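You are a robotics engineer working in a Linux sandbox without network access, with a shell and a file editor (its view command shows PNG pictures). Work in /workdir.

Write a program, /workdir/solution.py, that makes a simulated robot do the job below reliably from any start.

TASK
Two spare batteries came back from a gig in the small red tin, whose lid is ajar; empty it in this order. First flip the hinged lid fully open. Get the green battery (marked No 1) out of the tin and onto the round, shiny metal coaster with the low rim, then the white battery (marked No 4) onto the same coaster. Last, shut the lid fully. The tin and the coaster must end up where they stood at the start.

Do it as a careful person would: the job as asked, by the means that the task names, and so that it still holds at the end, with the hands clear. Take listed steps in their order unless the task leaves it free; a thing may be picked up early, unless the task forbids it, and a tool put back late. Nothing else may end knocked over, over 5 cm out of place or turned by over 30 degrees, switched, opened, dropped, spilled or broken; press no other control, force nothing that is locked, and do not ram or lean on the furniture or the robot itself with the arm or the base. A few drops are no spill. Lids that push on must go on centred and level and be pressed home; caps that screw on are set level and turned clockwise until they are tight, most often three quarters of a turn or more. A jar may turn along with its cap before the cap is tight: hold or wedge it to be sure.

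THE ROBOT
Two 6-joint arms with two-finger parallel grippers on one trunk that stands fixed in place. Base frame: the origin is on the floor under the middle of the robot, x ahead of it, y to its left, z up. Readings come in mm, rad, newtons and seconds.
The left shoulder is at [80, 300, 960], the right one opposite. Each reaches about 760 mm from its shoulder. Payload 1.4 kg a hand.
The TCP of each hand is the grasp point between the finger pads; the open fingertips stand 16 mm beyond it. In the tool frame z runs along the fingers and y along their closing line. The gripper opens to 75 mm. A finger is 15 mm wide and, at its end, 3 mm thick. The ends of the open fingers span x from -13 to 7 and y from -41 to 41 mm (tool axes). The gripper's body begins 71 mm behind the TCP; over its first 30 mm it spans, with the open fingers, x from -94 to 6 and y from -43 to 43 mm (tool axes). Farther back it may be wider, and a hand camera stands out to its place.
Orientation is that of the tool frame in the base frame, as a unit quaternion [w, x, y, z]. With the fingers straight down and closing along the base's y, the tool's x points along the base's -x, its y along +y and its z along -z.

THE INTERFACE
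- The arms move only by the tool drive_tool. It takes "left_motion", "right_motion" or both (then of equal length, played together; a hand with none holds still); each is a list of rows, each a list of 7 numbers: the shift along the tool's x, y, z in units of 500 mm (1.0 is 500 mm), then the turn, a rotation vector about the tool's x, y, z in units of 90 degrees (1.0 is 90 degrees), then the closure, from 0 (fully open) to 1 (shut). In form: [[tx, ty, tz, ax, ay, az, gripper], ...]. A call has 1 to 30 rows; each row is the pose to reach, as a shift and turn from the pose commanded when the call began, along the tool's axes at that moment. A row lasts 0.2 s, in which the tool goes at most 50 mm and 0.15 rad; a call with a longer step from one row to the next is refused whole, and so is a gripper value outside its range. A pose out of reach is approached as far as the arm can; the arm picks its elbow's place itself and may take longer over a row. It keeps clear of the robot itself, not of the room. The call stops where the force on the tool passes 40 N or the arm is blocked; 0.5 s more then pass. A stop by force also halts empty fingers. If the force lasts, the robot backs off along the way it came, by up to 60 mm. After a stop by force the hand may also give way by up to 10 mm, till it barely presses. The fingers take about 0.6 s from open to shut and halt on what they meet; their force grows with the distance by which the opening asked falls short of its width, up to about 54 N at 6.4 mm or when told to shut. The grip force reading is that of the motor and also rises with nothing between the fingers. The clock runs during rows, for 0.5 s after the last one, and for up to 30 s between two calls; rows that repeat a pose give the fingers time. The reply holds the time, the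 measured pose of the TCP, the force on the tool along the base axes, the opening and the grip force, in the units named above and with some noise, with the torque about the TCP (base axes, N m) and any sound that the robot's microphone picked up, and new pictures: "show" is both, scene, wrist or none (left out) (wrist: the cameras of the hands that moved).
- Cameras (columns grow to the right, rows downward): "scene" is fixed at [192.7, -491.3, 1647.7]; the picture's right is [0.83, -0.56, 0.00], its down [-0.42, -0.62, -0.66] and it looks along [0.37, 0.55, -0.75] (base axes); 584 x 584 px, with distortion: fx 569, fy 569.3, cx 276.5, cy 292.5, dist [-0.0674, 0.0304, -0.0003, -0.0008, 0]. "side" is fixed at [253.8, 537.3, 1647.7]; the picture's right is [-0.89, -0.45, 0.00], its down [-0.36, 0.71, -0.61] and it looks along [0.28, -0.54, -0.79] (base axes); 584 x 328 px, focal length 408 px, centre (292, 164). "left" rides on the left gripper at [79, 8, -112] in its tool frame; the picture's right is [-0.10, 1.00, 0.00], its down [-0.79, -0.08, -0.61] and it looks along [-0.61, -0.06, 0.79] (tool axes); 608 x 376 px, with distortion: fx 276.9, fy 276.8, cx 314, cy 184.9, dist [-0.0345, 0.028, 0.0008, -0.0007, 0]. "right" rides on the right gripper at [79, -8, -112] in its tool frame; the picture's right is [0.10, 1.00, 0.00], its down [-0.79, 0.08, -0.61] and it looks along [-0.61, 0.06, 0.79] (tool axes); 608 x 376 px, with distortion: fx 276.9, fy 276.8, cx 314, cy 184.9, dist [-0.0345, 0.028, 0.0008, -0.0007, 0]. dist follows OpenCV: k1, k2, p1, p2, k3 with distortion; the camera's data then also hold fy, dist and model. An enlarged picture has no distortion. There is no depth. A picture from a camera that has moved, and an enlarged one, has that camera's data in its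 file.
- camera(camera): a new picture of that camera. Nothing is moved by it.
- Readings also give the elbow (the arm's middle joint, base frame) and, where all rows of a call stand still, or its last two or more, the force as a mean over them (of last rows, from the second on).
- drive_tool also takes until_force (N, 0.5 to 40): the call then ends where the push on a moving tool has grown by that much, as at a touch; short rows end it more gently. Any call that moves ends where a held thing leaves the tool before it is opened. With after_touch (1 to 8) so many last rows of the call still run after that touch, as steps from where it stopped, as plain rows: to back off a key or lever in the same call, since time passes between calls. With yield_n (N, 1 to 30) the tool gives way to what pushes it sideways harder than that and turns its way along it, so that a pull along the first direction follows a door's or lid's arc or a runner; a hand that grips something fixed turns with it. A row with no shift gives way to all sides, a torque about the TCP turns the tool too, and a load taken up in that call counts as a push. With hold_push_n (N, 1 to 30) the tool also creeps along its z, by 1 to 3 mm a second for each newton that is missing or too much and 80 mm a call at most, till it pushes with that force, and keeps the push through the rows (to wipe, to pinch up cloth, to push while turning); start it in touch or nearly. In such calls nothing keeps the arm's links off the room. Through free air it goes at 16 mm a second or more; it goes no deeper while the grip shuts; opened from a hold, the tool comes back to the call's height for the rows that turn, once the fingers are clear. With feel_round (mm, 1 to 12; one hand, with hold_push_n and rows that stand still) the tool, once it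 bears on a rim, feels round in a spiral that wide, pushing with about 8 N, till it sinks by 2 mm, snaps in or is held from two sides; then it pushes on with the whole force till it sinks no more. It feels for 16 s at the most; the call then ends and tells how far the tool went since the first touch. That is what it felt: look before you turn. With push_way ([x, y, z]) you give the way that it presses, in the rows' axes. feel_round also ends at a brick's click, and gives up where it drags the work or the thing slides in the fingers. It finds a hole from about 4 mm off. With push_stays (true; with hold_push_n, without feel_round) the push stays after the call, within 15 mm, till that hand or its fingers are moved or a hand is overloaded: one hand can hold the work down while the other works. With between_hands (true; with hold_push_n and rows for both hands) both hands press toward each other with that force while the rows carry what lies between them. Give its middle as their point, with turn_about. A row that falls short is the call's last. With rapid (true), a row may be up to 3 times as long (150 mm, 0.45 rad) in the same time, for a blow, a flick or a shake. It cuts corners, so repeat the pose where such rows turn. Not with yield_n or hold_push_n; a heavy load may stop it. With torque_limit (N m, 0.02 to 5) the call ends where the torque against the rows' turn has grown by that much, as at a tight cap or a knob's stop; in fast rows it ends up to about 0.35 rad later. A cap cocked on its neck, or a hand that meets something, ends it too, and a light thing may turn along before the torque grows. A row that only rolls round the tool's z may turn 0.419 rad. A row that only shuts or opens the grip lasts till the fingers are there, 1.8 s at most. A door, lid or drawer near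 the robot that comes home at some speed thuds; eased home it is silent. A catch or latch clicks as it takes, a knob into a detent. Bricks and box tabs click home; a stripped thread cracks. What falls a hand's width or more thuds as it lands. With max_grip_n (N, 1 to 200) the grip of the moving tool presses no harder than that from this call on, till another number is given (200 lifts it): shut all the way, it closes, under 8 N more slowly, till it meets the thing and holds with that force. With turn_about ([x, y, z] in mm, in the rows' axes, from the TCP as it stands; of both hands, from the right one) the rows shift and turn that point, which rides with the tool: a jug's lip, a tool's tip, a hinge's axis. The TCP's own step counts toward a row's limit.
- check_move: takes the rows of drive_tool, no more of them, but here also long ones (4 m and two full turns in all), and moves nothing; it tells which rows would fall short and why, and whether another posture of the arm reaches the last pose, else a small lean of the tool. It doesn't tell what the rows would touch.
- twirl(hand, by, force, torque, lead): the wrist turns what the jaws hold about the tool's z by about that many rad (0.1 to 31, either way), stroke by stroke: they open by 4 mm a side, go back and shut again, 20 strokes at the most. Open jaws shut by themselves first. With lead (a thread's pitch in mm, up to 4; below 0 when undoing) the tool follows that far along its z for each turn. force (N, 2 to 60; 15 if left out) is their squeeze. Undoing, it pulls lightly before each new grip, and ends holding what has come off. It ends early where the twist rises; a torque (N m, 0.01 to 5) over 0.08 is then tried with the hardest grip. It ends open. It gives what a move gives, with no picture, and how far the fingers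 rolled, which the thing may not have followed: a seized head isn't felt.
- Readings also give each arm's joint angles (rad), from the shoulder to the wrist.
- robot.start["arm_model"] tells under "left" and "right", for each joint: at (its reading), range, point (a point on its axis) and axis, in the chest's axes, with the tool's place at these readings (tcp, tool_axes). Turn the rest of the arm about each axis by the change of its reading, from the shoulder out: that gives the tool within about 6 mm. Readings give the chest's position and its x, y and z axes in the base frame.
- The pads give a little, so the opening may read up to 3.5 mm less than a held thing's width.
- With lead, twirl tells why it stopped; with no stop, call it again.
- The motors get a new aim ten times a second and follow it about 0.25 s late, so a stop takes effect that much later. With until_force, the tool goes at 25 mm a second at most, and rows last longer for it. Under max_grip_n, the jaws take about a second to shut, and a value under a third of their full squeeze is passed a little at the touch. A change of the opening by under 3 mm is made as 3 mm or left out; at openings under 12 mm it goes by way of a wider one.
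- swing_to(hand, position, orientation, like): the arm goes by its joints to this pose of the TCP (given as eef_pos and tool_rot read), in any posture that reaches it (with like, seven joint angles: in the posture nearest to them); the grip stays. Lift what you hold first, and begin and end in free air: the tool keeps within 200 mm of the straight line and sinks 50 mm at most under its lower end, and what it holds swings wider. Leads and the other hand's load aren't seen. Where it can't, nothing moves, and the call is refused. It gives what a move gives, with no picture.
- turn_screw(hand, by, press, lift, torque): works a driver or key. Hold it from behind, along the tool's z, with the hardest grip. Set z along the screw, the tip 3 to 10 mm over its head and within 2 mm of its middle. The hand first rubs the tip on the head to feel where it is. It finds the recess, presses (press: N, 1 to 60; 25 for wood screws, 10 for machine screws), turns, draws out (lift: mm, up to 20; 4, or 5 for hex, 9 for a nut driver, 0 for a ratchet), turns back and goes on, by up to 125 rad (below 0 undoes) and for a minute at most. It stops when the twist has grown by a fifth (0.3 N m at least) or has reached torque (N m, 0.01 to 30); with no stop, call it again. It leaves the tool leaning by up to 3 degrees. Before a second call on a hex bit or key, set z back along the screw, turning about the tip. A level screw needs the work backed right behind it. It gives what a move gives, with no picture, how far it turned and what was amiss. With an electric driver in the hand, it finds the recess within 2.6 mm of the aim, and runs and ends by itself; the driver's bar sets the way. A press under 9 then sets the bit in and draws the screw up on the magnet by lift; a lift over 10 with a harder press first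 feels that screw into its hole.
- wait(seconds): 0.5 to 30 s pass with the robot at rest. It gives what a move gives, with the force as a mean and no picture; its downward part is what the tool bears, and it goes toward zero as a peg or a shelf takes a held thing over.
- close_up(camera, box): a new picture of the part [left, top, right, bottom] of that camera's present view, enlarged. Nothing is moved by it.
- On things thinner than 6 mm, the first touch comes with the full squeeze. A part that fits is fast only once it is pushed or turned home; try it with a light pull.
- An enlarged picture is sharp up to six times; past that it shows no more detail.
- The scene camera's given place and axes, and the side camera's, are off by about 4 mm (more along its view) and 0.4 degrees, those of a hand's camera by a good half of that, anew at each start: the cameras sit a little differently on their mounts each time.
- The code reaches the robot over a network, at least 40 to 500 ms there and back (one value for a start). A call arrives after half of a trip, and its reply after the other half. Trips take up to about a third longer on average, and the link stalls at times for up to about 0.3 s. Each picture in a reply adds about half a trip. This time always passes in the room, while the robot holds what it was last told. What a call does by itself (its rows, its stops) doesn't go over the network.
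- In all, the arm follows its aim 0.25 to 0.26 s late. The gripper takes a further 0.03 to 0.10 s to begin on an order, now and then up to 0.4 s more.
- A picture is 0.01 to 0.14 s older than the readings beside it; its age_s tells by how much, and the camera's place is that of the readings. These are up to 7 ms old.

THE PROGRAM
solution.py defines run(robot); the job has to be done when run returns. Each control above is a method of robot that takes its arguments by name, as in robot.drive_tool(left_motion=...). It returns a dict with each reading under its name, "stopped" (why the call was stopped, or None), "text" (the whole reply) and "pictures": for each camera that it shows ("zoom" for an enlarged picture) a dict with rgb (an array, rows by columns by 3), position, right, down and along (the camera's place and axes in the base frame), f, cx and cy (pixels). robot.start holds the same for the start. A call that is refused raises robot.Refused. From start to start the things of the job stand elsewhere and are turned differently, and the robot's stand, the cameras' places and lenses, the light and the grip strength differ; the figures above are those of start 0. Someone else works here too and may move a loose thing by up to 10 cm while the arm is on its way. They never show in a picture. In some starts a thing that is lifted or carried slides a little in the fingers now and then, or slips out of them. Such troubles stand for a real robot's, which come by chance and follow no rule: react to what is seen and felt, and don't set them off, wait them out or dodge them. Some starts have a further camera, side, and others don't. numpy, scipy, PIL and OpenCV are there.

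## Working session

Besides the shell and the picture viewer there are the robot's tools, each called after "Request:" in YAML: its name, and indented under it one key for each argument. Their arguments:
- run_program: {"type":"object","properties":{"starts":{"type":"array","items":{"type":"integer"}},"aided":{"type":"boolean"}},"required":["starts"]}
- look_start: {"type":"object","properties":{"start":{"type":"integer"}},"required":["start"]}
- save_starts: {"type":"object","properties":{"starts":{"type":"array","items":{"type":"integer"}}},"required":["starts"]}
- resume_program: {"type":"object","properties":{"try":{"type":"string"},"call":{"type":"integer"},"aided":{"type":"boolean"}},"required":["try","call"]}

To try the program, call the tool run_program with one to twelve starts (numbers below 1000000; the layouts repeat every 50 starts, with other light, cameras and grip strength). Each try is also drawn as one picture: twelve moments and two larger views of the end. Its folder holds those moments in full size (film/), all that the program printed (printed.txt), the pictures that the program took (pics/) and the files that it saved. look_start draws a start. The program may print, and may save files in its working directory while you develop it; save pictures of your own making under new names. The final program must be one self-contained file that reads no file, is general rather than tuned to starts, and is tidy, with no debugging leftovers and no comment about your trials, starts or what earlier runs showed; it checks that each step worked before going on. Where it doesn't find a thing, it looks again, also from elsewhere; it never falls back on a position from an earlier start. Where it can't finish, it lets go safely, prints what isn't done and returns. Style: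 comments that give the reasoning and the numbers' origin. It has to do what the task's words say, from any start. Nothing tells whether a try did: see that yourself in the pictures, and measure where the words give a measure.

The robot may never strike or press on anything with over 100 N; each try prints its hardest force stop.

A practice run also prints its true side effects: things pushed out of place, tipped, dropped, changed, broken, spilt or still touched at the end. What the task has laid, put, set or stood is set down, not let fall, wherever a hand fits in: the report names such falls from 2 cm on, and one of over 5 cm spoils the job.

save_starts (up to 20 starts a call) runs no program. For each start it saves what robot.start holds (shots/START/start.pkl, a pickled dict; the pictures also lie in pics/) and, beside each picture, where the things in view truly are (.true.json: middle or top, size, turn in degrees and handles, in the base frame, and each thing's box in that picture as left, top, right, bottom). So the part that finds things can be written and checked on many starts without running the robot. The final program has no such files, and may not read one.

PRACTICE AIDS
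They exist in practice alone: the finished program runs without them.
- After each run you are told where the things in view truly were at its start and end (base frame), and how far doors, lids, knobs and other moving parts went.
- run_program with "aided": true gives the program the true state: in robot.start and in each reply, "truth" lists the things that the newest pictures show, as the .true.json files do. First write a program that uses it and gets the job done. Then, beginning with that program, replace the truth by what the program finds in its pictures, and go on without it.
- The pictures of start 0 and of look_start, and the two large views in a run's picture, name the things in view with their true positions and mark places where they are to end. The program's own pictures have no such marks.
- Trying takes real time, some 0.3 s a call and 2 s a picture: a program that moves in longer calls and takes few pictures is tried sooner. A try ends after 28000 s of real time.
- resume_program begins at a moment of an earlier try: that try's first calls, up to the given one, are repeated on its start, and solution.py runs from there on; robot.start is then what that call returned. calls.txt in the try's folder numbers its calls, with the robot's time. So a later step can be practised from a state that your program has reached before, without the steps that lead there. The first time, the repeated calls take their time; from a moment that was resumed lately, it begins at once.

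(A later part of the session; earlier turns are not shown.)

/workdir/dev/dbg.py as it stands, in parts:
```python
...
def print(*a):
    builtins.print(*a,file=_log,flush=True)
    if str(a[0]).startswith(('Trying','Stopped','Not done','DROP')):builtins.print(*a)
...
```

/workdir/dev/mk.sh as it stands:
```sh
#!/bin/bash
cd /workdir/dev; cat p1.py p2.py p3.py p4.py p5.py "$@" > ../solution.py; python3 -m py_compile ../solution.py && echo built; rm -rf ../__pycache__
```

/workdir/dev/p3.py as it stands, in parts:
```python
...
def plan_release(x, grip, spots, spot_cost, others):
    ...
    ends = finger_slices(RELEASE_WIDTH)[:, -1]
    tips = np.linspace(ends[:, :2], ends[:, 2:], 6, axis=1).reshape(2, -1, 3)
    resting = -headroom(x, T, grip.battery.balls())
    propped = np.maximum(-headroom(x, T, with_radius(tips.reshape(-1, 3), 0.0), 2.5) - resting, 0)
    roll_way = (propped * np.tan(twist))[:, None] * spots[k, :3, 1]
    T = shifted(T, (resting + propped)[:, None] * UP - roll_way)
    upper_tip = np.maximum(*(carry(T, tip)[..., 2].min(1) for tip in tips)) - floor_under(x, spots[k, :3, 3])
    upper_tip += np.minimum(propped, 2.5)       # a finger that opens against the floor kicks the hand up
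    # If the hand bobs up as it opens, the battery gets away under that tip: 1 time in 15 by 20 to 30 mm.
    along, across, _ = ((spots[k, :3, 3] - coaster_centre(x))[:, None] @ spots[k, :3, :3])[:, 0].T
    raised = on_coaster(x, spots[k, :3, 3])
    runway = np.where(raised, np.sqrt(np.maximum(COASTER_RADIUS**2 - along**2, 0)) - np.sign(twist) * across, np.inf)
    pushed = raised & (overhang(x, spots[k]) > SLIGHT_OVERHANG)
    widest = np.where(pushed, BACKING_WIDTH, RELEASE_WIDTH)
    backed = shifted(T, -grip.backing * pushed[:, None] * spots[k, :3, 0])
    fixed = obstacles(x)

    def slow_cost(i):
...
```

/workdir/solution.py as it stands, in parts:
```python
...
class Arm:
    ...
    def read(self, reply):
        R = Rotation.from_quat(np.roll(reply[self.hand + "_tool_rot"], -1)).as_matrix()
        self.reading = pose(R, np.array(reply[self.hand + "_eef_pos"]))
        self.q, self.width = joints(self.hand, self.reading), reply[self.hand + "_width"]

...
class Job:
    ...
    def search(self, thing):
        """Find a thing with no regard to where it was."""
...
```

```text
truly, at the start (base frame, mm): pick tin lid middle [521.0, 151.0, 971.0], turned to 29.6 degrees (shut 0.0, open 115.0); rechargeable battery middle [508.0, 160.0, 942.0], turned -90.0 degrees; metal coaster middle [561.0, 6.0, 937.0], turned 60.0 degrees; rechargeable battery middle [533.0, 140.0, 942.0], turned -90.0 degrees; desk up key middle [382.0, -496.0, 887.0], slid to -0.0 (shut 0.0, open 2.0); desk down key middle [382.0, -522.0, 887.0], slid to -0.0 (shut 0.0, open 2.0); sit key middle [382.0, -548.0, 887.0], slid to -0.0 (shut 0.0, open 2.0); stand key middle [382.0, -574.0, 887.0], slid to -0.0 (shut 0.0, open 2.0); pick tin middle [520.0, 150.0, 943.0], turned -40.0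 degrees; clear key middle [520.0, 419.0, 946.0], slid to -0.0 (shut 0.0, open 2.0); desk mat middle [582.0, 163.0, 931.0], turned -90.0 degrees; keypad full stop key middle [520.0, 438.0, 946.0], slid to -0.0 (shut 0.0, open 2.0); keypad enter key middle [540.0, 419.0, 947.0], slid to -0.0 (shut 0.0, open 2.0); keypad three key middle [540.0, 438.0, 947.0], slid to -0.0 (shut 0.0, open 2.0); keypad zero key middle [520.0, 466.0, 946.0], slid to -0.0 (shut 0.0, open 2.0); mouse pad middle [585.0, -251.0, 934.0], turned -90.0 degrees
truly, at the end (base frame, mm): pick tin lid middle [517.0, 147.0, 954.0], turned to -0.0 degrees (shut 0.0, open 115.0); rechargeable battery middle [568.0, 15.0, 948.0], turned -120.0 degrees; metal coaster middle [561.0, 6.0, 937.0], turned 60.0 degrees; rechargeable battery middle [551.0, -11.0, 948.0], turned -120.0 degrees; desk up key middle [382.0, -496.0, 887.0], slid to -0.0 (shut 0.0, open 2.0); desk down key middle [382.0, -522.0, 887.0], slid to -0.0 (shut 0.0, open 2.0); sit key middle [382.0, -548.0, 887.0], slid to -0.0 (shut 0.0, open 2.0); stand key middle [382.0, -574.0, 887.0], slid to -0.0 (shut 0.0, open 2.0); pick tin middle [520.0, 150.0, 943.0], turned -40.0 degrees; clear key middle [520.0, 419.0, 946.0], slid to -0.0 (shut 0.0, open 2.0); desk mat middle [582.0, 163.0, 932.0], turned -90.0 degrees; keypad full stop key middle [520.0, 438.0, 946.0], slid to -0.0 (shut 0.0, open 2.0); keypad enter key middle [540.0, 419.0, 947.0], slid to -0.0 (shut 0.0, open 2.0); keypad three key middle [540.0, 438.0, 947.0], slid to -0.0 (shut 0.0, open 2.0); keypad equals key middle [561.0, 419.0, 948.0], slid to -0.0 (shut 0.0, open 2.0); keypad zero key middle [520.0, 466.0, 946.0], slid to -0.0 (shut 0.0, open 2.0)
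truly, parts that move: pick tin lid turns from 0 (shut) to 115 (open) degrees: 29.6 at the start, -0 to 113.1 on the way, -0 at the end; desk up key slides from 0 (shut) to 2 (open) mm: -0 at the start, -0 to -0 on the way, -0 at the end; desk down key slides from 0 (shut) to 2 (open) mm: -0 at the start, -0 to -0 on the way, -0 at the end; sit key slides from 0 (shut) to 2 (open) mm: -0 at the start, -0 to -0 on the way, -0 at the end; stand key slides from 0 (shut) to 2 (open) mm: -0 at the start, -0 to -0 on the way, -0 at the end; clear key slides from 0 (shut) to 2 (open) mm: -0 at the start, -0 to -0 on the way, -0 at the end; keypad full stop key slides from 0 (shut) to 2 (open) mm: -0 at the start, -0 to -0 on the way, -0 at the end; keypad enter key slides from 0 (shut) to 2 (open) mm: -0 at the start, -0 to -0 on the way, -0 at the end
Done: find the tin and the coaster
Done: open the lid
Done: lay the green battery on the coaster
Done: lay the white battery on the coaster
Done: shut the lid
Done: see that both batteries still lie on the coaster

start 931: the program ran to its end; ended at 271 s after 111 calls; force stops 0; side effects: none; picture: runs/082_start931/film.png
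truly, at the start (base frame, mm): pick tin lid middle [471.0, 151.0, 971.0], turned to 29.6 degrees (shut 0.0, open 115.0); rechargeable battery middle [458.0, 160.0, 942.0], turned -90.0 degrees; metal coaster middle [469.0, -3.0, 937.0], turned -163.0 degrees; rechargeable battery middle [483.0, 140.0, 942.0], turned -90.0 degrees; desk up key middle [332.0, -496.0, 887.0], slid to -0.0 (shut 0.0, open 2.0); desk down key middle [332.0, -522.0, 887.0], slid to -0.0 (shut 0.0, open 2.0); sit key middle [332.0, -548.0, 887.0], slid to -0.0 (shut 0.0, open 2.0); stand key middle [332.0, -574.0, 887.0], slid to -0.0 (shut 0.0, open 2.0); clear key middle [470.0, 419.0, 946.0], slid to -0.0 (shut 0.0, open 2.0); keypad full stop key middle [470.0, 438.0, 946.0], slid to -0.0 (shut 0.0, open 2.0); keypad enter key middle [490.0, 419.0, 947.0], slid to -0.0 (shut 0.0, open 2.0); pick tin middle [470.0, 150.0, 943.0], turned -40.0 degrees; keypad three key middle [490.0, 438.0, 947.0], slid to -0.0 (shut 0.0, open 2.0); keypad zero key middle [470.0, 466.0, 946.0], slid to -0.0 (shut 0.0, open 2.0); keypad equals key middle [511.0, 419.0, 948.0], slid to -0.0 (shut 0.0, open 2.0); keypad two key middle [490.0, 456.0, 947.0], slid to -0.0 (shut 0.0, open 2.0)
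truly, at the end (base frame, mm): pick tin lid middle [468.0, 147.0, 954.0], turned to -0.0 degrees (shut 0.0, open 115.0); rechargeable battery middle [475.0, 5.0, 948.0], turned -127.0 degrees; metal coaster middle [469.0, -3.0, 937.0], turned -163.0 degrees; rechargeable battery middle [456.0, -18.0, 948.0], turned -127.0 degrees; desk up key middle [332.0, -496.0, 887.0], slid to -0.0 (shut 0.0, open 2.0); desk down key middle [332.0, -522.0, 887.0], slid to -0.0 (shut 0.0, open 2.0); sit key middle [332.0, -548.0, 887.0], slid to -0.0 (shut 0.0, open 2.0); stand key middle [332.0, -574.0, 887.0], slid to -0.0 (shut 0.0, open 2.0); clear key middle [470.0, 419.0, 946.0], slid to -0.0 (shut 0.0, open 2.0); keypad full stop key middle [470.0, 438.0, 946.0], slid to -0.0 (shut 0.0, open 2.0); keypad enter key middle [490.0, 419.0, 947.0], slid to -0.0 (shut 0.0, open 2.0); pick tin middle [470.0, 150.0, 943.0], turned -40.0 degrees; keypad three key middle [490.0, 438.0, 947.0], slid to -0.0 (shut 0.0, open 2.0); keypad equals key middle [511.0, 419.0, 948.0], slid to -0.0 (shut 0.0, open 2.0); keypad zero key middle [470.0, 466.0, 946.0], slid to -0.0 (shut 0.0, open 2.0); keypad two key middle [490.0, 456.0, 947.0], slid to -0.0 (shut 0.0, open 2.0)
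truly, parts that move: pick tin lid turns from 0 (shut) to 115 (open) degrees: 29.6 at the start, -0 to 113.8 on the way, -0 at the end; desk up key slides from 0 (shut) to 2 (open) mm: -0 at the start, -0 to -0 on the way, -0 at the end; desk down key slides from 0 (shut) to 2 (open) mm: -0 at the start, -0 to -0 on the way, -0 at the end; sit key slides from 0 (shut) to 2 (open) mm: -0 at the start, -0 to -0 on the way, -0 at the end; stand key slides from 0 (shut) to 2 (open) mm: -0 at the start, -0 to -0 on the way, -0 at the end; clear key slides from 0 (shut) to 2 (open) mm: -0 at the start, -0 to -0 on the way, -0 at the end; keypad full stop key slides from 0 (shut) to 2 (open) mm: -0 at the start, -0 to -0 on the way, -0 at the end; keypad enter key slides from 0 (shut) to 2 (open) mm: -0 at the start, -0 to -0 on the way, -0 at the end
Done: find the tin and the coaster
Done: open the lid
Done: lay the green battery on the coaster
Done: lay the white battery on the coaster
Done: shut the lid
Done: see that both batteries still lie on the coaster

start 932: the program ran to its end; ended at 406 s after 193 calls; force stops 0; side effects: none; picture: runs/082_start932/film.png
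truly, at the start (base frame, mm): pick tin lid middle [571.0, 51.0, 971.0], turned to 29.6 degrees (shut 0.0, open 115.0); rechargeable battery middle [558.0, 60.0, 942.0], turned -90.0 degrees; metal coaster middle [682.0, -103.0, 937.0], turned 27.0 degrees; clear key middle [570.0, 319.0, 946.0], slid to -0.0 (shut 0.0, open 2.0); keypad full stop key middle [570.0, 338.0, 946.0], slid to -0.0 (shut 0.0, open 2.0); keypad zero key middle [570.0, 366.0, 946.0], slid to -0.0 (shut 0.0, open 2.0); right arrow key middle [570.0, 399.0, 946.0], slid to -0.0 (shut 0.0, open 2.0); keypad enter key middle [590.0, 319.0, 947.0], slid to -0.0 (shut 0.0, open 2.0); keypad three key middle [590.0, 338.0, 947.0], slid to -0.0 (shut 0.0, open 2.0); down arrow key middle [570.0, 418.0, 946.0], slid to -0.0 (shut 0.0, open 2.0); keypad two key middle [590.0, 356.0, 947.0], slid to -0.0 (shut 0.0, open 2.0); keypad one key middle [590.0, 375.0, 947.0], slid to -0.0 (shut 0.0, open 2.0); left arrow key middle [570.0, 436.0, 946.0], slid to -0.0 (shut 0.0, open 2.0); keypad equals key middle [611.0, 319.0, 948.0], slid to -0.0 (shut 0.0, open 2.0); keypad six key middle [611.0, 338.0, 948.0], slid to -0.0 (shut 0.0, open 2.0); up arrow key middle [590.0, 418.0, 947.0], slid to -0.0 (shut 0.0, open 2.0)
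truly, at the end (base frame, mm): pick tin lid middle [566.0, 47.0, 954.0], turned to -0.0 degrees (shut 0.0, open 115.0); rechargeable battery middle [665.0, -96.0, 948.0], turned -73.0 degrees; metal coaster middle [682.0, -103.0, 937.0], turned 27.0 degrees; rechargeable battery middle [679.0, -126.0, 948.0], turned -73.0 degrees; clear key middle [570.0, 319.0, 946.0], slid to -0.0 (shut 0.0, open 2.0); keypad full stop key middle [570.0, 338.0, 946.0], slid to -0.0 (shut 0.0, open 2.0); keypad zero key middle [570.0, 366.0, 946.0], slid to -0.0 (shut 0.0, open 2.0); right arrow key middle [570.0, 399.0, 946.0], slid to -0.0 (shut 0.0, open 2.0); keypad enter key middle [590.0, 319.0, 947.0], slid to -0.0 (shut 0.0, open 2.0); keypad three key middle [590.0, 338.0, 947.0], slid to -0.0 (shut 0.0, open 2.0); keypad two key middle [590.0, 356.0, 947.0], slid to -0.0 (shut 0.0, open 2.0); down arrow key middle [570.0, 418.0, 946.0], slid to -0.0 (shut 0.0, open 2.0); keypad one key middle [590.0, 375.0, 947.0], slid to -0.0 (shut 0.0, open 2.0); left arrow key middle [570.0, 436.0, 946.0], slid to -0.0 (shut 0.0, open 2.0); keypad equals key middle [611.0, 319.0, 948.0], slid to -0.0 (shut 0.0, open 2.0); keypad six key middle [611.0, 338.0, 948.0], slid to -0.0 (shut 0.0, open 2.0)
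truly, parts that move: pick tin lid turns from 0 (shut) to 115 (open) degrees: 29.6 at the start, -0 to 114.9 on the way, -0 at the end; clear key slides from 0 (shut) to 2 (open) mm: -0 at the start, -0 to -0 on the way, -0 at the end; keypad full stop key slides from 0 (shut) to 2 (open) mm: -0 at the start, -0 to -0 on the way, -0 at the end; keypad zero key slides from 0 (shut) to 2 (open) mm: -0 at the start, -0 to -0 on the way, -0 at the end; right arrow key slides from 0 (shut) to 2 (open) mm: -0 at the start, -0 to -0 on the way, -0 at the end; keypad enter key slides from 0 (shut) to 2 (open) mm: -0 at the start, -0 to -0 on the way, -0 at the end; keypad three key slides from 0 (shut) to 2 (open) mm: -0 at the start, -0 to -0 on the way, -0 at the end; down arrow key slides from 0 (shut) to 2 (open) mm: -0 at the start, -0 to -0 on the way, -0 at the end
Done: find the tin and the coaster
Done: open the lid
Done: lay the green battery on the coaster
Done: lay the white battery on the coaster
Done: shut the lid
Done: see that both batteries still lie on the coaster

start 933: the program ran to its end; ended at 274 s after 123 calls; force stops 0; side effects: none; picture: runs/082_start933/film.png
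truly, at the start (base frame, mm): pick tin lid middle [521.0, 101.0, 971.0], turned to 29.4 degrees (shut 0.0, open 115.0); rechargeable battery middle [508.0, 111.0, 942.0], turned -90.0 degrees; metal coaster middle [430.0, -64.0, 937.0], turned 4.0 degrees; rechargeable battery middle [533.0, 90.0, 942.0], turned -90.0 degrees; desk up key middle [382.0, -546.0, 887.0], slid to -0.0 (shut 0.0, open 2.0); desk down key middle [382.0, -572.0, 887.0], slid to -0.0 (shut 0.0, open 2.0); clear key middle [520.0, 369.0, 946.0], slid to -0.0 (shut 0.0, open 2.0); keypad full stop key middle [520.0, 388.0, 946.0], slid to -0.0 (shut 0.0, open 2.0); pick tin middle [520.0, 100.0, 943.0], turned -40.0 degrees; keypad enter key middle [540.0, 369.0, 947.0], slid to -0.0 (shut 0.0, open 2.0); keypad zero key middle [520.0, 416.0, 946.0], slid to -0.0 (shut 0.0, open 2.0); keypad three key middle [540.0, 388.0, 947.0], slid to -0.0 (shut 0.0, open 2.0); keypad two key middle [540.0, 406.0, 947.0], slid to -0.0 (shut 0.0, open 2.0); keypad equals key middle [561.0, 369.0, 948.0], slid to -0.0 (shut 0.0, open 2.0); keypad six key middle [561.0, 388.0, 948.0], slid to -0.0 (shut 0.0, open 2.0); right arrow key middle [520.0, 449.0, 946.0], slid to -0.0 (shut 0.0, open 2.0)
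truly, at the end (base frame, mm): pick tin lid middle [517.0, 97.0, 954.0], turned to -0.0 degrees (shut 0.0, open 115.0); rechargeable battery middle [437.0, -55.0, 948.0], turned -135.0 degrees; metal coaster middle [430.0, -64.0, 937.0], turned 4.0 degrees; rechargeable battery middle [417.0, -79.0, 948.0], turned -136.0 degrees; desk up key middle [382.0, -546.0, 887.0], slid to -0.0 (shut 0.0, open 2.0); clear key middle [520.0, 369.0, 946.0], slid to -0.0 (shut 0.0, open 2.0); keypad full stop key middle [520.0, 388.0, 946.0], slid to -0.0 (shut 0.0, open 2.0); desk down key middle [382.0, -572.0, 887.0], slid to -0.0 (shut 0.0, open 2.0); keypad enter key middle [540.0, 369.0, 947.0], slid to -0.0 (shut 0.0, open 2.0); pick tin middle [520.0, 100.0, 943.0], turned -40.0 degrees; keypad three key middle [540.0, 388.0, 947.0], slid to -0.0 (shut 0.0, open 2.0); keypad zero key middle [520.0, 416.0, 946.0], slid to -0.0 (shut 0.0, open 2.0); keypad equals key middle [561.0, 369.0, 948.0], slid to -0.0 (shut 0.0, open 2.0); sit key middle [382.0, -598.0, 887.0], slid to -0.0 (shut 0.0, open 2.0); keypad two key middle [540.0, 406.0, 947.0], slid to -0.0 (shut 0.0, open 2.0); keypad six key middle [561.0, 388.0, 948.0], slid to -0.0 (shut 0.0, open 2.0)
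truly, parts that move: pick tin lid turns from 0 (shut) to 115 (open) degrees: 29.4 at the start, -0 to 113.4 on the way, -0 at the end; desk up key slides from 0 (shut) to 2 (open) mm: -0 at the start, -0 to -0 on the way, -0 at the end; desk down key slides from 0 (shut) to 2 (open) mm: -0 at the start, -0 to -0 on the way, -0 at the end; clear key slides from 0 (shut) to 2 (open) mm: -0 at the start, -0 to -0 on the way, -0 at the end; keypad full stop key slides from 0 (shut) to 2 (open) mm: -0 at the start, -0 to -0 on the way, -0 at the end; keypad enter key slides from 0 (shut) to 2 (open) mm: -0 at the start, -0 to -0 on the way, -0 at the end; keypad zero key slides from 0 (shut) to 2 (open) mm: -0 at the start, -0 to -0 on the way, -0 at the end; keypad three key slides from 0 (shut) to 2 (open) mm: -0 at the start, -0 to -0 on the way, -0 at the end
Done: find the tin and the coaster
Done: open the lid
Done: lay the green battery on the coaster
Done: lay the white battery on the coaster
Done: shut the lid
Done: see that both batteries still lie on the coaster

start 934: the program ran to its end; ended at 325 s after 155 calls; force stops 0; side effects: none; picture: runs/082_start934/film.png
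truly, at the start (base frame, mm): pick tin lid middle [571.0, 51.0, 971.0], turned to 29.6 degrees (shut 0.0, open 115.0); rechargeable battery middle [558.0, 60.0, 942.0], turned -90.0 degrees; metal coaster middle [671.0, -91.0, 937.0], turned -109.0 degrees; rechargeable battery middle [583.0, 40.0, 942.0], turned -90.0 degrees; clear key middle [570.0, 319.0, 946.0], slid to -0.0 (shut 0.0, open 2.0); keypad full stop key middle [570.0, 338.0, 946.0], slid to -0.0 (shut 0.0, open 2.0); keypad zero key middle [570.0, 366.0, 946.0], slid to -0.0 (shut 0.0, open 2.0); right arrow key middle [570.0, 399.0, 946.0], slid to -0.0 (shut 0.0, open 2.0); keypad enter key middle [590.0, 319.0, 947.0], slid to -0.0 (shut 0.0, open 2.0); keypad three key middle [590.0, 338.0, 947.0], slid to -0.0 (shut 0.0, open 2.0); down arrow key middle [570.0, 418.0, 946.0], slid to -0.0 (shut 0.0, open 2.0); keypad two key middle [590.0, 356.0, 947.0], slid to -0.0 (shut 0.0, open 2.0); keypad one key middle [590.0, 375.0, 947.0], slid to -0.0 (shut 0.0, open 2.0); left arrow key middle [570.0, 436.0, 946.0], slid to -0.0 (shut 0.0, open 2.0); keypad equals key middle [611.0, 319.0, 948.0], slid to -0.0 (shut 0.0, open 2.0); keypad six key middle [611.0, 338.0, 948.0], slid to -0.0 (shut 0.0, open 2.0)
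truly, at the end (base frame, mm): pick tin lid middle [566.0, 47.0, 954.0], turned to -0.0 degrees (shut 0.0, open 115.0); rechargeable battery middle [663.0, -82.0, 948.0], turned -71.0 degrees; metal coaster middle [671.0, -91.0, 937.0], turned -109.0 degrees; rechargeable battery middle [673.0, -111.0, 948.0], turned -71.0 degrees; clear key middle [570.0, 319.0, 946.0], slid to -0.0 (shut 0.0, open 2.0); keypad full stop key middle [570.0, 338.0, 946.0], slid to -0.0 (shut 0.0, open 2.0); keypad zero key middle [570.0, 366.0, 946.0], slid to -0.0 (shut 0.0, open 2.0); right arrow key middle [570.0, 399.0, 946.0], slid to -0.0 (shut 0.0, open 2.0); keypad enter key middle [590.0, 319.0, 947.0], slid to -0.0 (shut 0.0, open 2.0); keypad three key middle [590.0, 338.0, 947.0], slid to -0.0 (shut 0.0, open 2.0); keypad two key middle [590.0, 356.0, 947.0], slid to -0.0 (shut 0.0, open 2.0); down arrow key middle [570.0, 418.0, 946.0], slid to -0.0 (shut 0.0, open 2.0); keypad one key middle [590.0, 375.0, 947.0], slid to -0.0 (shut 0.0, open 2.0); left arrow key middle [570.0, 436.0, 946.0], slid to -0.0 (shut 0.0, open 2.0); keypad equals key middle [611.0, 319.0, 948.0], slid to -0.0 (shut 0.0, open 2.0); keypad six key middle [611.0, 338.0, 948.0], slid to -0.0 (shut 0.0, open 2.0)
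truly, parts that move: pick tin lid turns from 0 (shut) to 115 (open) degrees: 29.6 at the start, -0 to 114.3 on the way, -0 at the end; clear key slides from 0 (shut) to 2 (open) mm: -0 at the start, -0 to -0 on the way, -0 at the end; keypad full stop key slides from 0 (shut) to 2 (open) mm: -0 at the start, -0 to -0 on the way, -0 at the end; keypad zero key slides from 0 (shut) to 2 (open) mm: -0 at the start, -0 to -0 on the way, -0 at the end; right arrow key slides from 0 (shut) to 2 (open) mm: -0 at the start, -0 to -0 on the way, -0 at the end; keypad enter key slides from 0 (shut) to 2 (open) mm: -0 at the start, -0 to -0 on the way, -0 at the end; keypad three key slides from 0 (shut) to 2 (open) mm: -0 at the start, -0 to -0 on the way, -0 at the end; down arrow key slides from 0 (shut) to 2 (open) mm: -0 at the start, -0 to -0 on the way, -0 at the end
Done: find the tin and the coaster
Done: open the lid
Done: lay the green battery on the coaster
Done: lay the white battery on the coaster
Done: shut the lid
Done: see that both batteries still lie on the coaster

start 935: the program ran to its end; ended at 437 s after 202 calls; force stops 0; side effects: none; picture: runs/082_start935/film.png
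truly, at the start (base frame, mm): pick tin lid middle [621.0, 101.0, 971.0], turned to 29.6 degrees (shut 0.0, open 115.0); rechargeable battery middle [608.0, 110.0, 942.0], turned -90.0 degrees; metal coaster middle [764.0, -7.0, 937.0], turned 118.0 degrees; rechargeable battery middle [633.0, 90.0, 942.0], turned -90.0 degrees; clear key middle [620.0, 369.0, 946.0], slid to -0.0 (shut 0.0, open 2.0); keypad full stop key middle [620.0, 388.0, 946.0], slid to -0.0 (shut 0.0, open 2.0); keypad zero key middle [620.0, 416.0, 946.0], slid to -0.0 (shut 0.0, open 2.0); keypad enter key middle [640.0, 369.0, 947.0], slid to -0.0 (shut 0.0, open 2.0); keypad three key middle [640.0, 388.0, 947.0], slid to -0.0 (shut 0.0, open 2.0); keypad two key middle [640.0, 406.0, 947.0], slid to -0.0 (shut 0.0, open 2.0); right arrow key middle [620.0, 449.0, 946.0], slid to -0.0 (shut 0.0, open 2.0); keypad equals key middle [661.0, 369.0, 948.0], slid to -0.0 (shut 0.0, open 2.0); keypad one key middle [640.0, 425.0, 947.0], slid to -0.0 (shut 0.0, open 2.0); keypad six key middle [661.0, 388.0, 948.0], slid to -0.0 (shut 0.0, open 2.0); down arrow key middle [620.0, 468.0, 946.0], slid to -0.0 (shut 0.0, open 2.0); mouse pad middle [685.0, -301.0, 934.0], turned -90.0 degrees
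truly, at the end (base frame, mm): pick tin lid middle [617.0, 98.0, 954.0], turned to -0.0 degrees (shut 0.0, open 115.0); rechargeable battery middle [756.0, -18.0, 948.0], turned -36.0 degrees; metal coaster middle [764.0, -7.0, 937.0], turned 118.0 degrees; rechargeable battery middle [740.0, 3.0, 948.0], turned -36.0 degrees; clear key middle [620.0, 369.0, 946.0], slid to -0.0 (shut 0.0, open 2.0); keypad full stop key middle [620.0, 388.0, 946.0], slid to -0.0 (shut 0.0, open 2.0); keypad enter key middle [640.0, 369.0, 947.0], slid to -0.0 (shut 0.0, open 2.0); keypad zero key middle [620.0, 416.0, 946.0], slid to -0.0 (shut 0.0, open 2.0); keypad three key middle [640.0, 388.0, 947.0], slid to -0.0 (shut 0.0, open 2.0); keypad two key middle [640.0, 406.0, 947.0], slid to -0.0 (shut 0.0, open 2.0); keypad equals key middle [661.0, 369.0, 948.0], slid to -0.0 (shut 0.0, open 2.0); right arrow key middle [620.0, 449.0, 946.0], slid to -0.0 (shut 0.0, open 2.0); keypad one key middle [640.0, 425.0, 947.0], slid to -0.0 (shut 0.0, open 2.0); keypad six key middle [661.0, 388.0, 948.0], slid to -0.0 (shut 0.0, open 2.0); down arrow key middle [620.0, 468.0, 946.0], slid to -0.0 (shut 0.0, open 2.0); keypad five key middle [661.0, 406.0, 948.0], slid to -0.0 (shut 0.0, open 2.0)
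truly, parts that move: pick tin lid turns from 0 (shut) to 115 (open) degrees: 29.6 at the start, -0 to 114.6 on the way, -0 at the end; clear key slides from 0 (shut) to 2 (open) mm: -0 at the start, -0 to -0 on the way, -0 at the end; keypad full stop key slides from 0 (shut) to 2 (open) mm: -0 at the start, -0 to -0 on the way, -0 at the end; keypad zero key slides from 0 (shut) to 2 (open) mm: -0 at the start, -0 to -0 on the way, -0 at the end; keypad enter key slides from 0 (shut) to 2 (open) mm: -0 at the start, -0 to -0 on the way, -0 at the end; keypad three key slides from 0 (shut) to 2 (open) mm: -0 at the start, -0 to -0 on the way, -0 at the end; keypad two key slides from 0 (shut) to 2 (open) mm: -0 at the start, -0 to -0 on the way, -0 at the end; right arrow key slides from 0 (shut) to 2 (open) mm: -0 at the start, -0 to -0 on the way, -0 at the end
Done: find the tin and the coaster
Done: open the lid
Done: lay the green battery on the coaster
Done: lay the white battery on the coaster
Done: shut the lid
Done: see that both batteries still lie on the coaster
```

```bash
cd /workdir/dev && cat p2.py
```

```text
# ------------------------------------------------------------------------------- vision

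class View:
    """A picture without distortion, and its camera's pose as a function of the state."""

    def __init__(self, camera, picture, place):
        self.camera, self.place = camera, place
        self.f, self.centre = picture["f"], np.array([picture["cx"], picture["cy"]])
        rgb = np.ascontiguousarray(picture["rgb"])
        if "dist" in picture:
            ideal = np.array([[self.f, 0, self.centre[0]], [0, self.f, self.centre[1]], [0, 0, 1]])
            real = ideal.copy()
            real[1, 1] = picture["fy"]
            rgb = cv2.undistort(rgb, real, np.array(picture["dist"], float), None, ideal)
        self.rgb = cv2.GaussianBlur(rgb.astype(np.float32), (0, 0), 0.8)
        self.free = np.zeros(rgb.shape[:2], np.uint8)      # 1 where the picture can be used
        self.free[3:-3, 3:-3] = 1

    def pixels(self, local):
        return self.centre + self.f * local[..., :2] / np.maximum(local[..., 2:], 1.0)

    def project(self, x, points):
        return self.pixels(carry(inv(self.place(x)), points))

    def rays(self, x, uv):
        """The camera's place and the directions through the pixels, in the base frame."""
        C = self.place(x)
        return C[:3, 3], np.concatenate([(uv - self.centre) / self.f, np.ones_like(uv[..., :1])], -1) @ C[:3, :3].T

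    def scale(self, x, point):
        """Pixels to the mm at a point."""
        return self.f / max(carry(inv(self.place(x)), point[None])[0, 2], 50.0)

    def usable(self, uv):
        return sample(self.free, uv) > 0

    def without(self, bodies):
        """The view less what some convex bodies (corners in the camera's frame) cover, and 2 mm around them."""
        view = copy.copy(self)
        view.free = self.free.copy()
        for body in bodies:
            outline = cv2.convexHull(np.clip(self.pixels(body), -1e4, 1e4).astype(np.int32))
            cv2.fillConvexPoly(view.free, outline, 0)
            cv2.polylines(view.free, [outline], True, 0, 1 + int(4 * self.f / max(body[:, 2].max(), 100)))
        return view


def sample(image, uv):
    """The image at any array of pixel places; zero outside it."""
    flat = uv.reshape(-1, 2).astype(np.float32)
    rows = np.pad(flat, ((0, -len(flat) % 256 + 256), (0, 0))).reshape(-1, 256, 2)
    values = cv2.remap(image, rows, None, cv2.INTER_LINEAR).reshape(-1, *image.shape[2:])
    return values[:len(flat)].reshape(uv.shape[:-1] + image.shape[2:])


def redness(rgb):
    """0 to 1 whatever the brightness. R - 2G + B is near zero for grey and for orange wood."""
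    return np.tanh(np.maximum(rgb @ np.float32([1, -2, 1]), 0) / (rgb.sum(-1) + 15) / 0.2)


def gradients(rgb):
    """Relative change of each colour along the columns and the rows."""
    log = np.log(rgb + 20)
    return cv2.Sobel(log, -1, 1, 0) / 8, cv2.Sobel(log, -1, 0, 1) / 8


def calibrate_mount(hand, views):
    """The camera's true place on the hand, from where the open fingers show in its pictures.

    The mount is off by some 2 mm, which is most of the play in the grasp. The fingers stay
    put while the background changes, so their edges add up over the pictures.
    """
    # The straight parts of a finger's outline (ends in the tool frame, number of points).
    edges = [((6.5, 40.4, 14), (6.5, 44.7, -10), 14), ((6.5, 46.7, -16), (6.5, 59.6, -46), 14),
             ((-8.5, 37.8, 14), (-50, 39.8, -35), 16), ((5.8, 38.3, 16), (5.8, 40.7, 16), 3)]
    mount = camera_mount(hand)
    lines = [carry(inv(mount), np.linspace(a, b, n) * [1, side, 1]) for a, b, n in edges for side in (-1, 1)]
    slopes = [gradients(view.rgb) for view in views]
    best = np.zeros(3)
    for step in (0.6, 0.15):
        across = np.arange(-10, 11) * step
        shifts = best + np.stack(grid(across, across, np.arange(-4, 5) * 3 * step), 1)
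        score = 0
        for (view, (du, dv)), points in itertools.product(zip(views, slopes), lines):
            tu, tv = unit(view.pixels(points[-1]) - view.pixels(points[0])).astype(np.float32)
            score += sample(np.sqrt(norm(du * tv - dv * tu)), view.pixels(points - shifts[:, None])).sum(1)
        best = shifts[score.argmax()]
    return mount @ pose(np.eye(3), best)


def top_view(view, x, height, step=2.0):
    """The picture laid flat on a level plane over the part of the desk that is in reach."""
    xs, ys = np.arange(300, 960, step), np.arange(-450, 450, step)
    places = np.stack(grid(xs, ys, [x[DESK] + height]), 1).reshape(len(xs), len(ys), 3)
    uv = view.project(x, places)
    return sample(view.rgb, uv), view.usable(uv), places


def peaks(score, places, count, apart):
    """The best places of a score map as (score, x and y), at least `apart` mm from each other."""
    score, found = score.copy(), []
    for _ in range(count):
        best = np.unravel_index(score.argmax(), score.shape)
        found.append((float(score[best]), places[best][:2]))
        score[norm(places - places[best]) < apart] = -np.inf
    return found


def tin_candidates(view, x):
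    """Red patches of the tin's size with a surround that is not red (unlike the floor)."""
    rgb, seen, places = top_view(view, x, 20.0)
    red = redness(rgb) * seen
    # The surround is the band from 70 to 100 mm out.
    surround = (cv2.blur(red, (100, 100)) - 0.49 * cv2.blur(red, (70, 70))) / 0.51
    score = cv2.GaussianBlur(red, (0, 0), 12) - 1.5 * surround
    return [peak for peak in peaks(score, places, 3, 80) if peak[0] > 0.12]


def coaster_candidates(view, x):
    """Places with an edge all around them at the coaster's radius."""
    rgb, seen, places = top_view(view, x, COASTER_TOP)
    du, dv = gradients(rgb)
    seen = cv2.erode(seen.astype(np.uint8), np.ones((3, 3)))
    score = np.zeros(seen.shape, np.float32)
    for out_x, out_y, _ in circle(1.0, 0, 32).astype(np.float32):
        across, along = norm(dv * out_x + du * out_y), norm(du * out_x - dv * out_y)
        edge = cv2.dilate(np.tanh(np.maximum(across - 2 * along, 0) / 0.1) * seen, np.ones((2, 2)))
        reach = (COASTER_RADIUS - 1) / 2.0
        score += cv2.warpAffine(edge, np.float32([[1, 0, -reach * out_y], [0, 1, -reach * out_x]]), edge.shape[::-1])
    return [peak for peak in peaks(score / 32, places, 3, 40) if peak[0] > 0.3]


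def hits_box(frame, box, origin, directions):
    """Whether each ray passes through a box that stands in the given frame."""
    back = inv(frame)
    start, ways = back[:3, :3] @ origin + back[:3, 3], directions @ back[:3, :3].T + 1e-12
    near, far = (box[0] - start) / ways, (box[1] - start) / ways
    return np.minimum(near, far).max(-1) < np.maximum(near, far).min(-1)


def tin_parts(x):
    tin = tin_frame(x)
    return [(tin, TIN_BOX)] + [(tin @ lid_frame(x[LID]), box) for box in LID_BOXES]


def shows_tin(view, x, uv):
    return np.any([hits_box(*part, *view.rays(x, uv)) for part in tin_parts(x)], axis=0)


def find_edges(view, uv, normals, reach, strength):
    """For each point the strongest edge within reach px along its normal, and how strong."""
    steps = np.arange(-reach - 1, reach + 1.1, 0.5)
    across = uv[:, None] + steps[:, None] * normals[:, None]
    tangents = normals[:, None, ::-1] * [1, -1]
    score = strength(sum(sample(view.rgb, across + k * tangents) for k in (-2, 0, 2)) / 3)
    steps, rows = steps[1:-1], np.arange(len(uv))
    best = np.clip((score * np.exp(-0.5 * (steps / (0.8 * reach))**2)).argmax(1), 1, len(steps) - 2)
    before, peak, after = (score[rows, best + k] for k in (-1, 0, 1))
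    between = np.clip(0.5 * (before - after) / np.minimum(before - 2 * peak + after, -1e-6), -1, 1)
    return uv + (steps[best] + 0.5 * between)[:, None] * normals, peak


def fit_outline(view, prior, x, active, outline, stages):
    """Pull a model's outline onto the picture's edges, searching less widely at each stage.

    outline(x) gives a function for the visible points' pixels and their outward normals.
    Returns the new estimate and its quality: the share of the points that lie on a clear edge.
    """
    for reach, strength in stages:
        pixels, normals = outline(x)
        if len(normals) < 25:
            return prior, 0.0
        found, peak = find_edges(view, pixels(x), normals, reach, strength)

        def misfit(state):
            return ((pixels(state) - found) * normals).sum(1)

        # Points of one edge share their error, so each counts as 2 px though it is sharper.
        fitted = prior.updated(misfit, x, active, 2.0, np.minimum(peak, 1), reach)
        x = fitted.x
    return fitted, float(np.mean((np.abs(misfit(x)) < 1.3) & (peak > 0.3)))


def colour_step(profile):
    return norm(profile[:, :-2] - profile[:, 2:]) / 8


def end_of_red(profile):
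    """For a wide search: the tin's light and dark faces are equally red, so only its outline counts."""
    red = redness(profile)
    return np.maximum(7.5 * (red[:, :-2] - red[:, 2:]) + 0.05 * colour_step(profile), 0)


def drop_in_red(profile):
    """For the last pixels: linear in the colours, so blur doesn't shift it. Glare has its colour step."""
    return np.maximum((profile[:, :-2] - profile[:, 2:]) @ [1, -2, 1], 0) / 8 + 0.15 * colour_step(profile)


TIN_EDGES = [box_edges(box, 3.0) for box in (TIN_BOX, *LID_BOXES)]
TIN_MIDDLE = np.array([[0.0, 0, 25]])


def tin_outline(view, x):
    """The points on the tin's edges that have tin on one side and background on the other."""
    def pixels(state, slide=0.0):
        return view.project(state, np.vstack([carry(frame, points + slide * ways) for (frame, _), (points, ways)
                                              in zip(tin_parts(state), TIN_EDGES)]))

    uv = pixels(x)
    normals = unit(pixels(x, 0.5) - uv)[:, ::-1] * [1, -1]
    mm = view.scale(x, tin_frame(x)[:3, 3])
    ahead, behind = (shows_tin(view, x, uv + k * mm * normals) for k in (0.05, -0.05))
    normals[ahead] *= -1
    keep = (ahead != behind) & ~shows_tin(view, x, uv + 1.3 * mm * normals) & view.usable(uv)
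    return (lambda state: pixels(state)[keep]), normals[keep]


def fit_tin(view, prior, yaws, lids):
    """Fit the tin, trying these yaws and lid angles first. Returns the estimate and its quality."""
    mm = view.scale(prior.x, tin_frame(prior.x)[:3, 3])
    shrink = max(1, round(1.2 * mm))
    # Glare can turn much of the lid white, so what is far brighter than the mat counts a little too.
    glare = 0.55 * np.clip(2 * view.rgb[..., 0] / (np.median(view.rgb[..., 0]) + 5) - 3, 0, 1)
    red = ((np.maximum(redness(view.rgb), glare) - 0.4) * view.free)[::shrink, ::shrink].astype(np.float32)
    slack = round(45 * mm / shrink)          # 45 mm covers the arm's worst error at this range
    starts = []
    for yaw, lid in zip(*grid(yaws, lids)):
        guess = prior.with_values([YAW, LID], [yaw, lid])
        shape = np.zeros(red.shape, np.float32)
        for frame, box in tin_parts(guess.x):
            uv = np.clip(view.project(guess.x, carry(frame, corners(*box))) / shrink, -1e4, 1e4)
            cv2.fillConvexPoly(shape, cv2.convexHull(np.round(uv).astype(np.int32)), 1.0)
        _, score, _, at = cv2.minMaxLoc(cv2.matchTemplate(np.pad(red, slack), shape, cv2.TM_CCORR))
        starts.append((score, guess, (np.array(at) - slack) * shrink))

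    def middle(state):
        return view.project(state, carry(tin_frame(state), TIN_MIDDLE))[0]

    active = [*ERRORS[view.camera], *TIN, YAW, LID, DESK]
    stages = [(max(3.0, k * mm), strength) for strength, reaches in
              ((end_of_red, (6, 6, 4, 3)), (drop_in_red, (3.5, 3.5, 2, 0, 0))) for k in reaches]
    best = prior, 0.0
    for _, guess, shift in sorted(starts, key=lambda s: -s[0])[:5]:
        goal = middle(guess.x) + shift
        start = guess.updated(lambda state: middle(state) - goal, guess.x, active, mm)
        fit = fit_outline(view, guess, start.x, active, lambda x: tin_outline(view, x), stages)
        best = max(best, fit, key=lambda f: f[1])
        if best[1] > 0.93:
            break
    return best


def coaster_outline(view, x):
    """The visible points of the rim's upper outer edge."""
    def pixels(state, radius=COASTER_RADIUS):
        return view.project(state, coaster_centre(state) + circle(radius, COASTER_TOP, 90))

    uv = pixels(x)
    normals = unit(np.roll(uv, -1, 0) - np.roll(uv, 1, 0))[:, ::-1] * [1, -1]
    normals *= np.sign((normals * (uv - uv.mean(0))).sum(1))[:, None]
    keep = view.usable(uv) & ~shows_tin(view, x, uv)
    return (lambda state: pixels(state)[keep]), normals[keep]


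def fit_coaster(view, prior):
    """Fit the coaster's rim near where it is expected. Returns the estimate and its quality."""
    x, active = prior.x, [*ERRORS[view.camera], *COASTER, DESK]
    mm = view.scale(x, coaster_centre(x))
    rim = circle(COASTER_RADIUS, COASTER_TOP, 60)

    def pixels(state):
        return view.project(state, coaster_centre(state) + rim).ravel()

    # Slide the rim over the picture in the three ways that it is least sure of, by up to 4 sigma or 45 mm.
    expected, J = linearised(pixels, x, active)
    variances, ways = np.linalg.eigh(J @ prior.P @ J.T / len(rim))
    reaches = np.minimum(4 * np.sqrt(variances[-3:]) / mm + [0, 5, 5], [3, 45, 45]) // 1.5
    slides = np.stack(grid(*(1.5 * mm * np.arange(-n, n + 1) for n in reaches)), 1) @ ways[:, -3:].T
    uv = (expected + slides * np.sqrt(len(rim))).reshape(len(slides), -1, 2)
    normals = unit(np.roll(uv, -1, 1) - np.roll(uv, 1, 1))[..., ::-1] * [1, -1]
    du, dv = (sample(g, uv) for g in gradients(cv2.GaussianBlur(view.rgb, (0, 0), 0.3 * mm)))
    across = norm(du * normals[..., :1] + dv * normals[..., 1:]) * mm
    best = prior, 0.0
    stages = [(max(3.0, k * mm), colour_step) for k in (3, 2.5, 2, 1.5, 1, 1)]
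    # The rim's inner edge and its foot are ellipses too, so the runners-up get a try.
    for k in np.argsort(-(np.tanh(across / 0.3) * view.usable(uv)).sum(1))[:4]:
        start = prior.updated(lambda state: pixels(state) - uv[k].ravel(), x, active, 3 * mm)
        fit = fit_outline(view, prior, start.x, active, lambda state: coaster_outline(view, state), stages)
        best = max(best, fit, key=lambda f: f[1])
        if best[1] > 0.93:
            break
    return best


def greenness(rgb):
    """0 to 1. The sleeve's G - R is a quarter of its brightness, that of grey things a few percent."""
    return np.clip((rgb[..., 1] - rgb[..., 0]) / (rgb.sum(-1) + 15) / 0.08 - 0.6, 0, 1)


def greyness(rgb):
    """0 to 1: no colour beyond a camera's cast. White is told from grey by its dark cap."""
    return np.clip(2.2 - np.ptp(rgb, axis=-1) / (rgb.max(-1) + 10) / 0.18, 0, 1)


PAINT = {"green": greenness, "white": greyness}
LEAST_SCORE = {"green": 0.42, "white": 0.6}         # the bright coaster itself can score 0.5 as white
SLEEVE_END = 16.2           # from the battery's middle; beyond it is the dark cap of the plus pole


def hidden_by_tin(view, x):
    """The pixels that show the tin's outside or its lid rather than what lies in it."""
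    height, width = view.free.shape
    uv = np.stack(grid(np.arange(0.5, width, 2), np.arange(0.5, height, 2)), 1)
    rays = view.rays(x, uv)
    body, *lid = (hits_box(*part, *rays) for part in tin_parts(x))
    mouth = np.array([[-43.5, -28.5, TIN_BOX[1, 2] - 0.1], [43.5, 28.5, TIN_BOX[1, 2]]])
    hidden = np.any(lid, 0) | body & ~hits_box(tin_frame(x), mouth, *rays)
    return cv2.resize(hidden.reshape(-1, (height + 1) // 2).T.astype(np.uint8), (width, height))


def battery_scores(view, x, layers, guesses, reach):
    """How well a battery at each guess (x, y, yaw) explains the picture, from 0 to 1.

    It needs its colour on the sleeve, an edge down both sides and at both ends, and a step to
    dark where the cap begins. Edges are taken between points `reach` mm to either side of them.
    """
    centres = np.column_stack([guesses[:, :2], floor_under(x, guesses) + CELL_RADIUS])
    axes, sight = turn(2, guesses[:, 2])[:, :, 0], unit(view.place(x)[:3, 3] - centres)
    across = unit(np.cross(axes, sight))
    frames = pose(np.stack([axes, across, np.cross(across, axes)], 2), centres)     # z faces the camera

    def look(along, sideways, depth=None):
        """The layers at points on the battery's near side, or else at a given z."""
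        along, sideways = grid(along, sideways)
        z = np.sqrt(np.maximum(CELL_RADIUS**2 - sideways**2, 0)) if depth is None else depth[:, None]
        points = carry(frames, np.stack([along, sideways, 0 * along], 1)) + z[..., None] * frames[:, None, :3, 2]
        values = sample(layers, view.project(x, points))
        return values[..., :3], values[..., 3], values[..., 4], values[..., 5]

    def mean(values, seen, unseen=0.5):
        # What can't be seen counts with a fifth of the weight.
        return (values * seen + 0.2 * unseen * (1 - seen)).sum(1) / (0.2 + 0.8 * seen).sum(1)

    def edge(inner, outer, unseen=0.5):
        step = norm(inner[0] - outer[0])
        return mean(0.8 * np.tanh(step / 0.35) + 0.2 * np.tanh(step / 1.5), inner[3] * outer[3], unseen)

    sleeve, band = np.linspace(3 - CELL_HALF, SLEEVE_END - 3, 7), [-3.5, 0, 3.5]
    shade, paint, _, seen = look(sleeve, [-4.5, 0, 4.5])
    colour = mean(paint, seen) * np.minimum(seen.mean(1) / 0.5, 1)
    # Between its letters the sleeve is equally bright all along, unlike a strip across the coaster's rim.
    level = (shade.min(-1) * (seen > 0.9)).reshape(-1, len(sleeve), 3).max(-1)
    patchy = np.tanh(((level.max(1, keepdims=True) - level) * (level > 0)).mean(1) / 0.3)
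    sides = [edge(*(look(sleeve, [side * (CELL_RADIUS + k * reach)]) for k in (-1, 1))) for side in (-1, 1)]
    (bright, _, _, a), (dark, _, _, b) = (look([SLEEVE_END + k * reach], band) for k in (-1, 1))
    _, _, tint, c = look([SLEEVE_END + 3], band)
    cap = mean(np.tanh(np.maximum((bright - dark)[..., 1], 0) / 0.6) * (1 - 0.8 * tint * c), a * b)
    # Where an end faces the camera, the outline is the far side of that face.
    rim = CELL_RADIUS * np.sign((axes * sight).sum(1))
    ends = [edge(*(look([end * (CELL_HALF + k * reach)], [-1, 1], -end * rim) for k in (-1, 1))) for end in (-1, 1)]
    # A shaded face looks much like the cap. A guess that mixes them up leaves the true cap beyond its bare end.
    beyond = [look([-CELL_HALF - 3, -CELL_HALF - 5], [sideways], rim) for sideways in (-10, 0, 10)]
    left_over = np.minimum(edge(*beyond[:2], 0), edge(*beyond[1:], 0))
    left_over[on_coaster(x, centres)] /= 2      # there it may be the rim
    inside = in_tin(x, carry(frames, corners([-CELL_HALF, -6, 0], [CELL_HALF, 6, 0])))
    through_wall = inside.any(1) & ~inside.all(1)
    shape = 0.24 * np.minimum(*sides) + 0.14 * sum(sides) + 0.3 * cap + 0.1 * sum(ends) - 0.2 * left_over
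    return colour * (shape - 0.3 * patchy) - 0.15 * through_wall


def find_battery(view, x, colour, around, radius, last=None):
    """The best battery of a colour lying within the radius of a point, and its score.

    `last` is how it lay when last known. Finding it there again takes less proof than elsewhere.
    """
    mm = view.scale(x, around)
    seen = view.free * (1 - hidden_by_tin(view, x))
    tint = redness(view.rgb)**6 + greenness(view.rgb)       # the cap is grey, but mirrors some of the tin's red
    layers = np.dstack([np.log(view.rgb + 20), PAINT[colour](view.rgb), tint, seen]).astype(np.float32)

    def scores(guesses, reach):
        parts = np.array_split(guesses, len(guesses) // 4000 + 1)
        score = np.concatenate([battery_scores(view, x, layers, part, reach) for part in parts])
        # On the dark mat the cap hardly shows; then it is taken to point the way it did before.
        return score + 0.03 * (turn(2, guesses[:, 2])[:, :, 0] @ last.axis - 1) if last else score

    def bonus(guesses):
        return 0.14 * (norm(guesses[..., :2] - last.centre[:2]) < 8) if last else 0.0

    # Only places with the right colour and some contrast nearby are worth trying at every yaw.
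    places = around[:2] + np.stack(grid(*[np.arange(-radius, radius + 1, 2.5)] * 2), 1)
    uv = view.project(x, np.column_stack([places, floor_under(x, places) + CELL_RADIUS]))
    green = cv2.GaussianBlur(layers[..., 1], (0, 0), mm)
    contrast = cv2.morphologyEx(green, cv2.MORPH_GRADIENT, np.ones([int(20 * mm)] * 2, np.uint8))
    painted = cv2.GaussianBlur(layers[..., 3] * seen, (0, 0), 2 * mm)
    places = places[(sample(painted, uv) > 0.5) & (sample(contrast, uv) > 0.2)]
    if not len(places):
        return None, 0.0
    k, yaw = grid(np.arange(len(places)), deg(np.arange(0, 360, 12)))
    guesses = np.column_stack([places[k], yaw])
    found = []
    for guess in guesses[np.argsort(-scores(guesses, 2.5) - bonus(guesses) / 2)[:16]]:
        for step, reach in ((1.0, 1.8), (0.4, 1.0)):
            near = guess + np.stack(grid(*[np.arange(-3, 4) * step] * 2, np.arange(-3, 4) * step * deg(2.5)), 1)
            score = scores(near, reach)
            guess = near[score.argmax()]
        found.append((guess, score.max()))
    # Only half of the bonus counts against rival guesses, so that a mistake is not kept up for ever.
    guess, score = max(found, key=lambda entry: entry[1] + bonus(entry[0]) / 2)
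    centre = np.r_[guess[:2], floor_under(x, guess) + CELL_RADIUS]
    return Battery(centre, turn(2, guess[2])[:, 0]), float(score + bonus(guess))
```

```bash
cd /workdir/dev && python3 - <<'E'
p=open('p3.py').read()
old="    # If the hand bobs up as it opens, the battery gets away under that tip: 1 time in 15 by 20 to 30 mm.\n"
new="    # If the hand bobs up as it opens, the battery can get away under that tip and needs 30 mm to roll out.\n"
assert old in p
open('p3.py','w').write(p.replace(old,new))
E
./mk.sh; awk 'length>120{print FILENAME": "FNR}' ../solution.py; python3 - <<'E'
import ast,re,collections
src=open('/workdir/solution.py').read();t=ast.parse(src)
loads=collections.Counter()
for n in ast.walk(t):
    if isinstance(n,ast.Name) and isinstance(n.ctx,ast.Load):loads[n.id]+=1
    if isinstance(n,ast.Attribute) and isinstance(n.ctx,ast.Load):loads[n.attr]+=1
defs=[]
for n in ast.walk(t):
    if isinstance(n,(ast.FunctionDef,ast.ClassDef)):defs.append(n.name)
    if isinstance(n,ast.Name) and isinstance(n.ctx,ast.Store):defs.append(n.id)
    if isinstance(n,ast.Attribute) and isinstance(n.ctx,ast.Store):defs.append(n.attr)
    if isinstance(n,(ast.Import,ast.ImportFrom)):defs+=[(a.asname or a.name) for a in n.names]
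print('unused:',sorted({d for d in defs if not loads[d]}))
# locals and arguments never read in their own function
for f in ast.walk(t):
    if isinstance(f,ast.FunctionDef):
        used={n.id for n in ast.walk(f) if isinstance(n,ast.Name) and isinstance(n.ctx,ast.Load)}
        st={n.id for n in ast.walk(f) if isinstance(n,ast.Name) and isinstance(n.ctx,ast.Store)}|{a.arg for a in f.args.args}
        u=st-used-{'_','self'}
        if u:print(f.name,u)
print([l.strip() for l in src.split('\n') if re.search(r'\b(open\(|pickle|truth|imwrite|trial|start \d|earlier|runs?\b)',l)][:10])
print(len(src.split('\n')),'lines')
E
diff old/v11/solution.py ../solution.py; cp ../solution.py old/v11/solution_final.py
```

```text
built
unused: ['_', '__init__', 'run']
['def run(robot):']
1906 lines
1166c1166
<     # If the hand bobs up as it opens, the battery gets away under that tip: 1 time in 15 by 20 to 30 mm.
---
>     # If the hand bobs up as it opens, the battery can get away under that tip and needs 30 mm to roll out.
```

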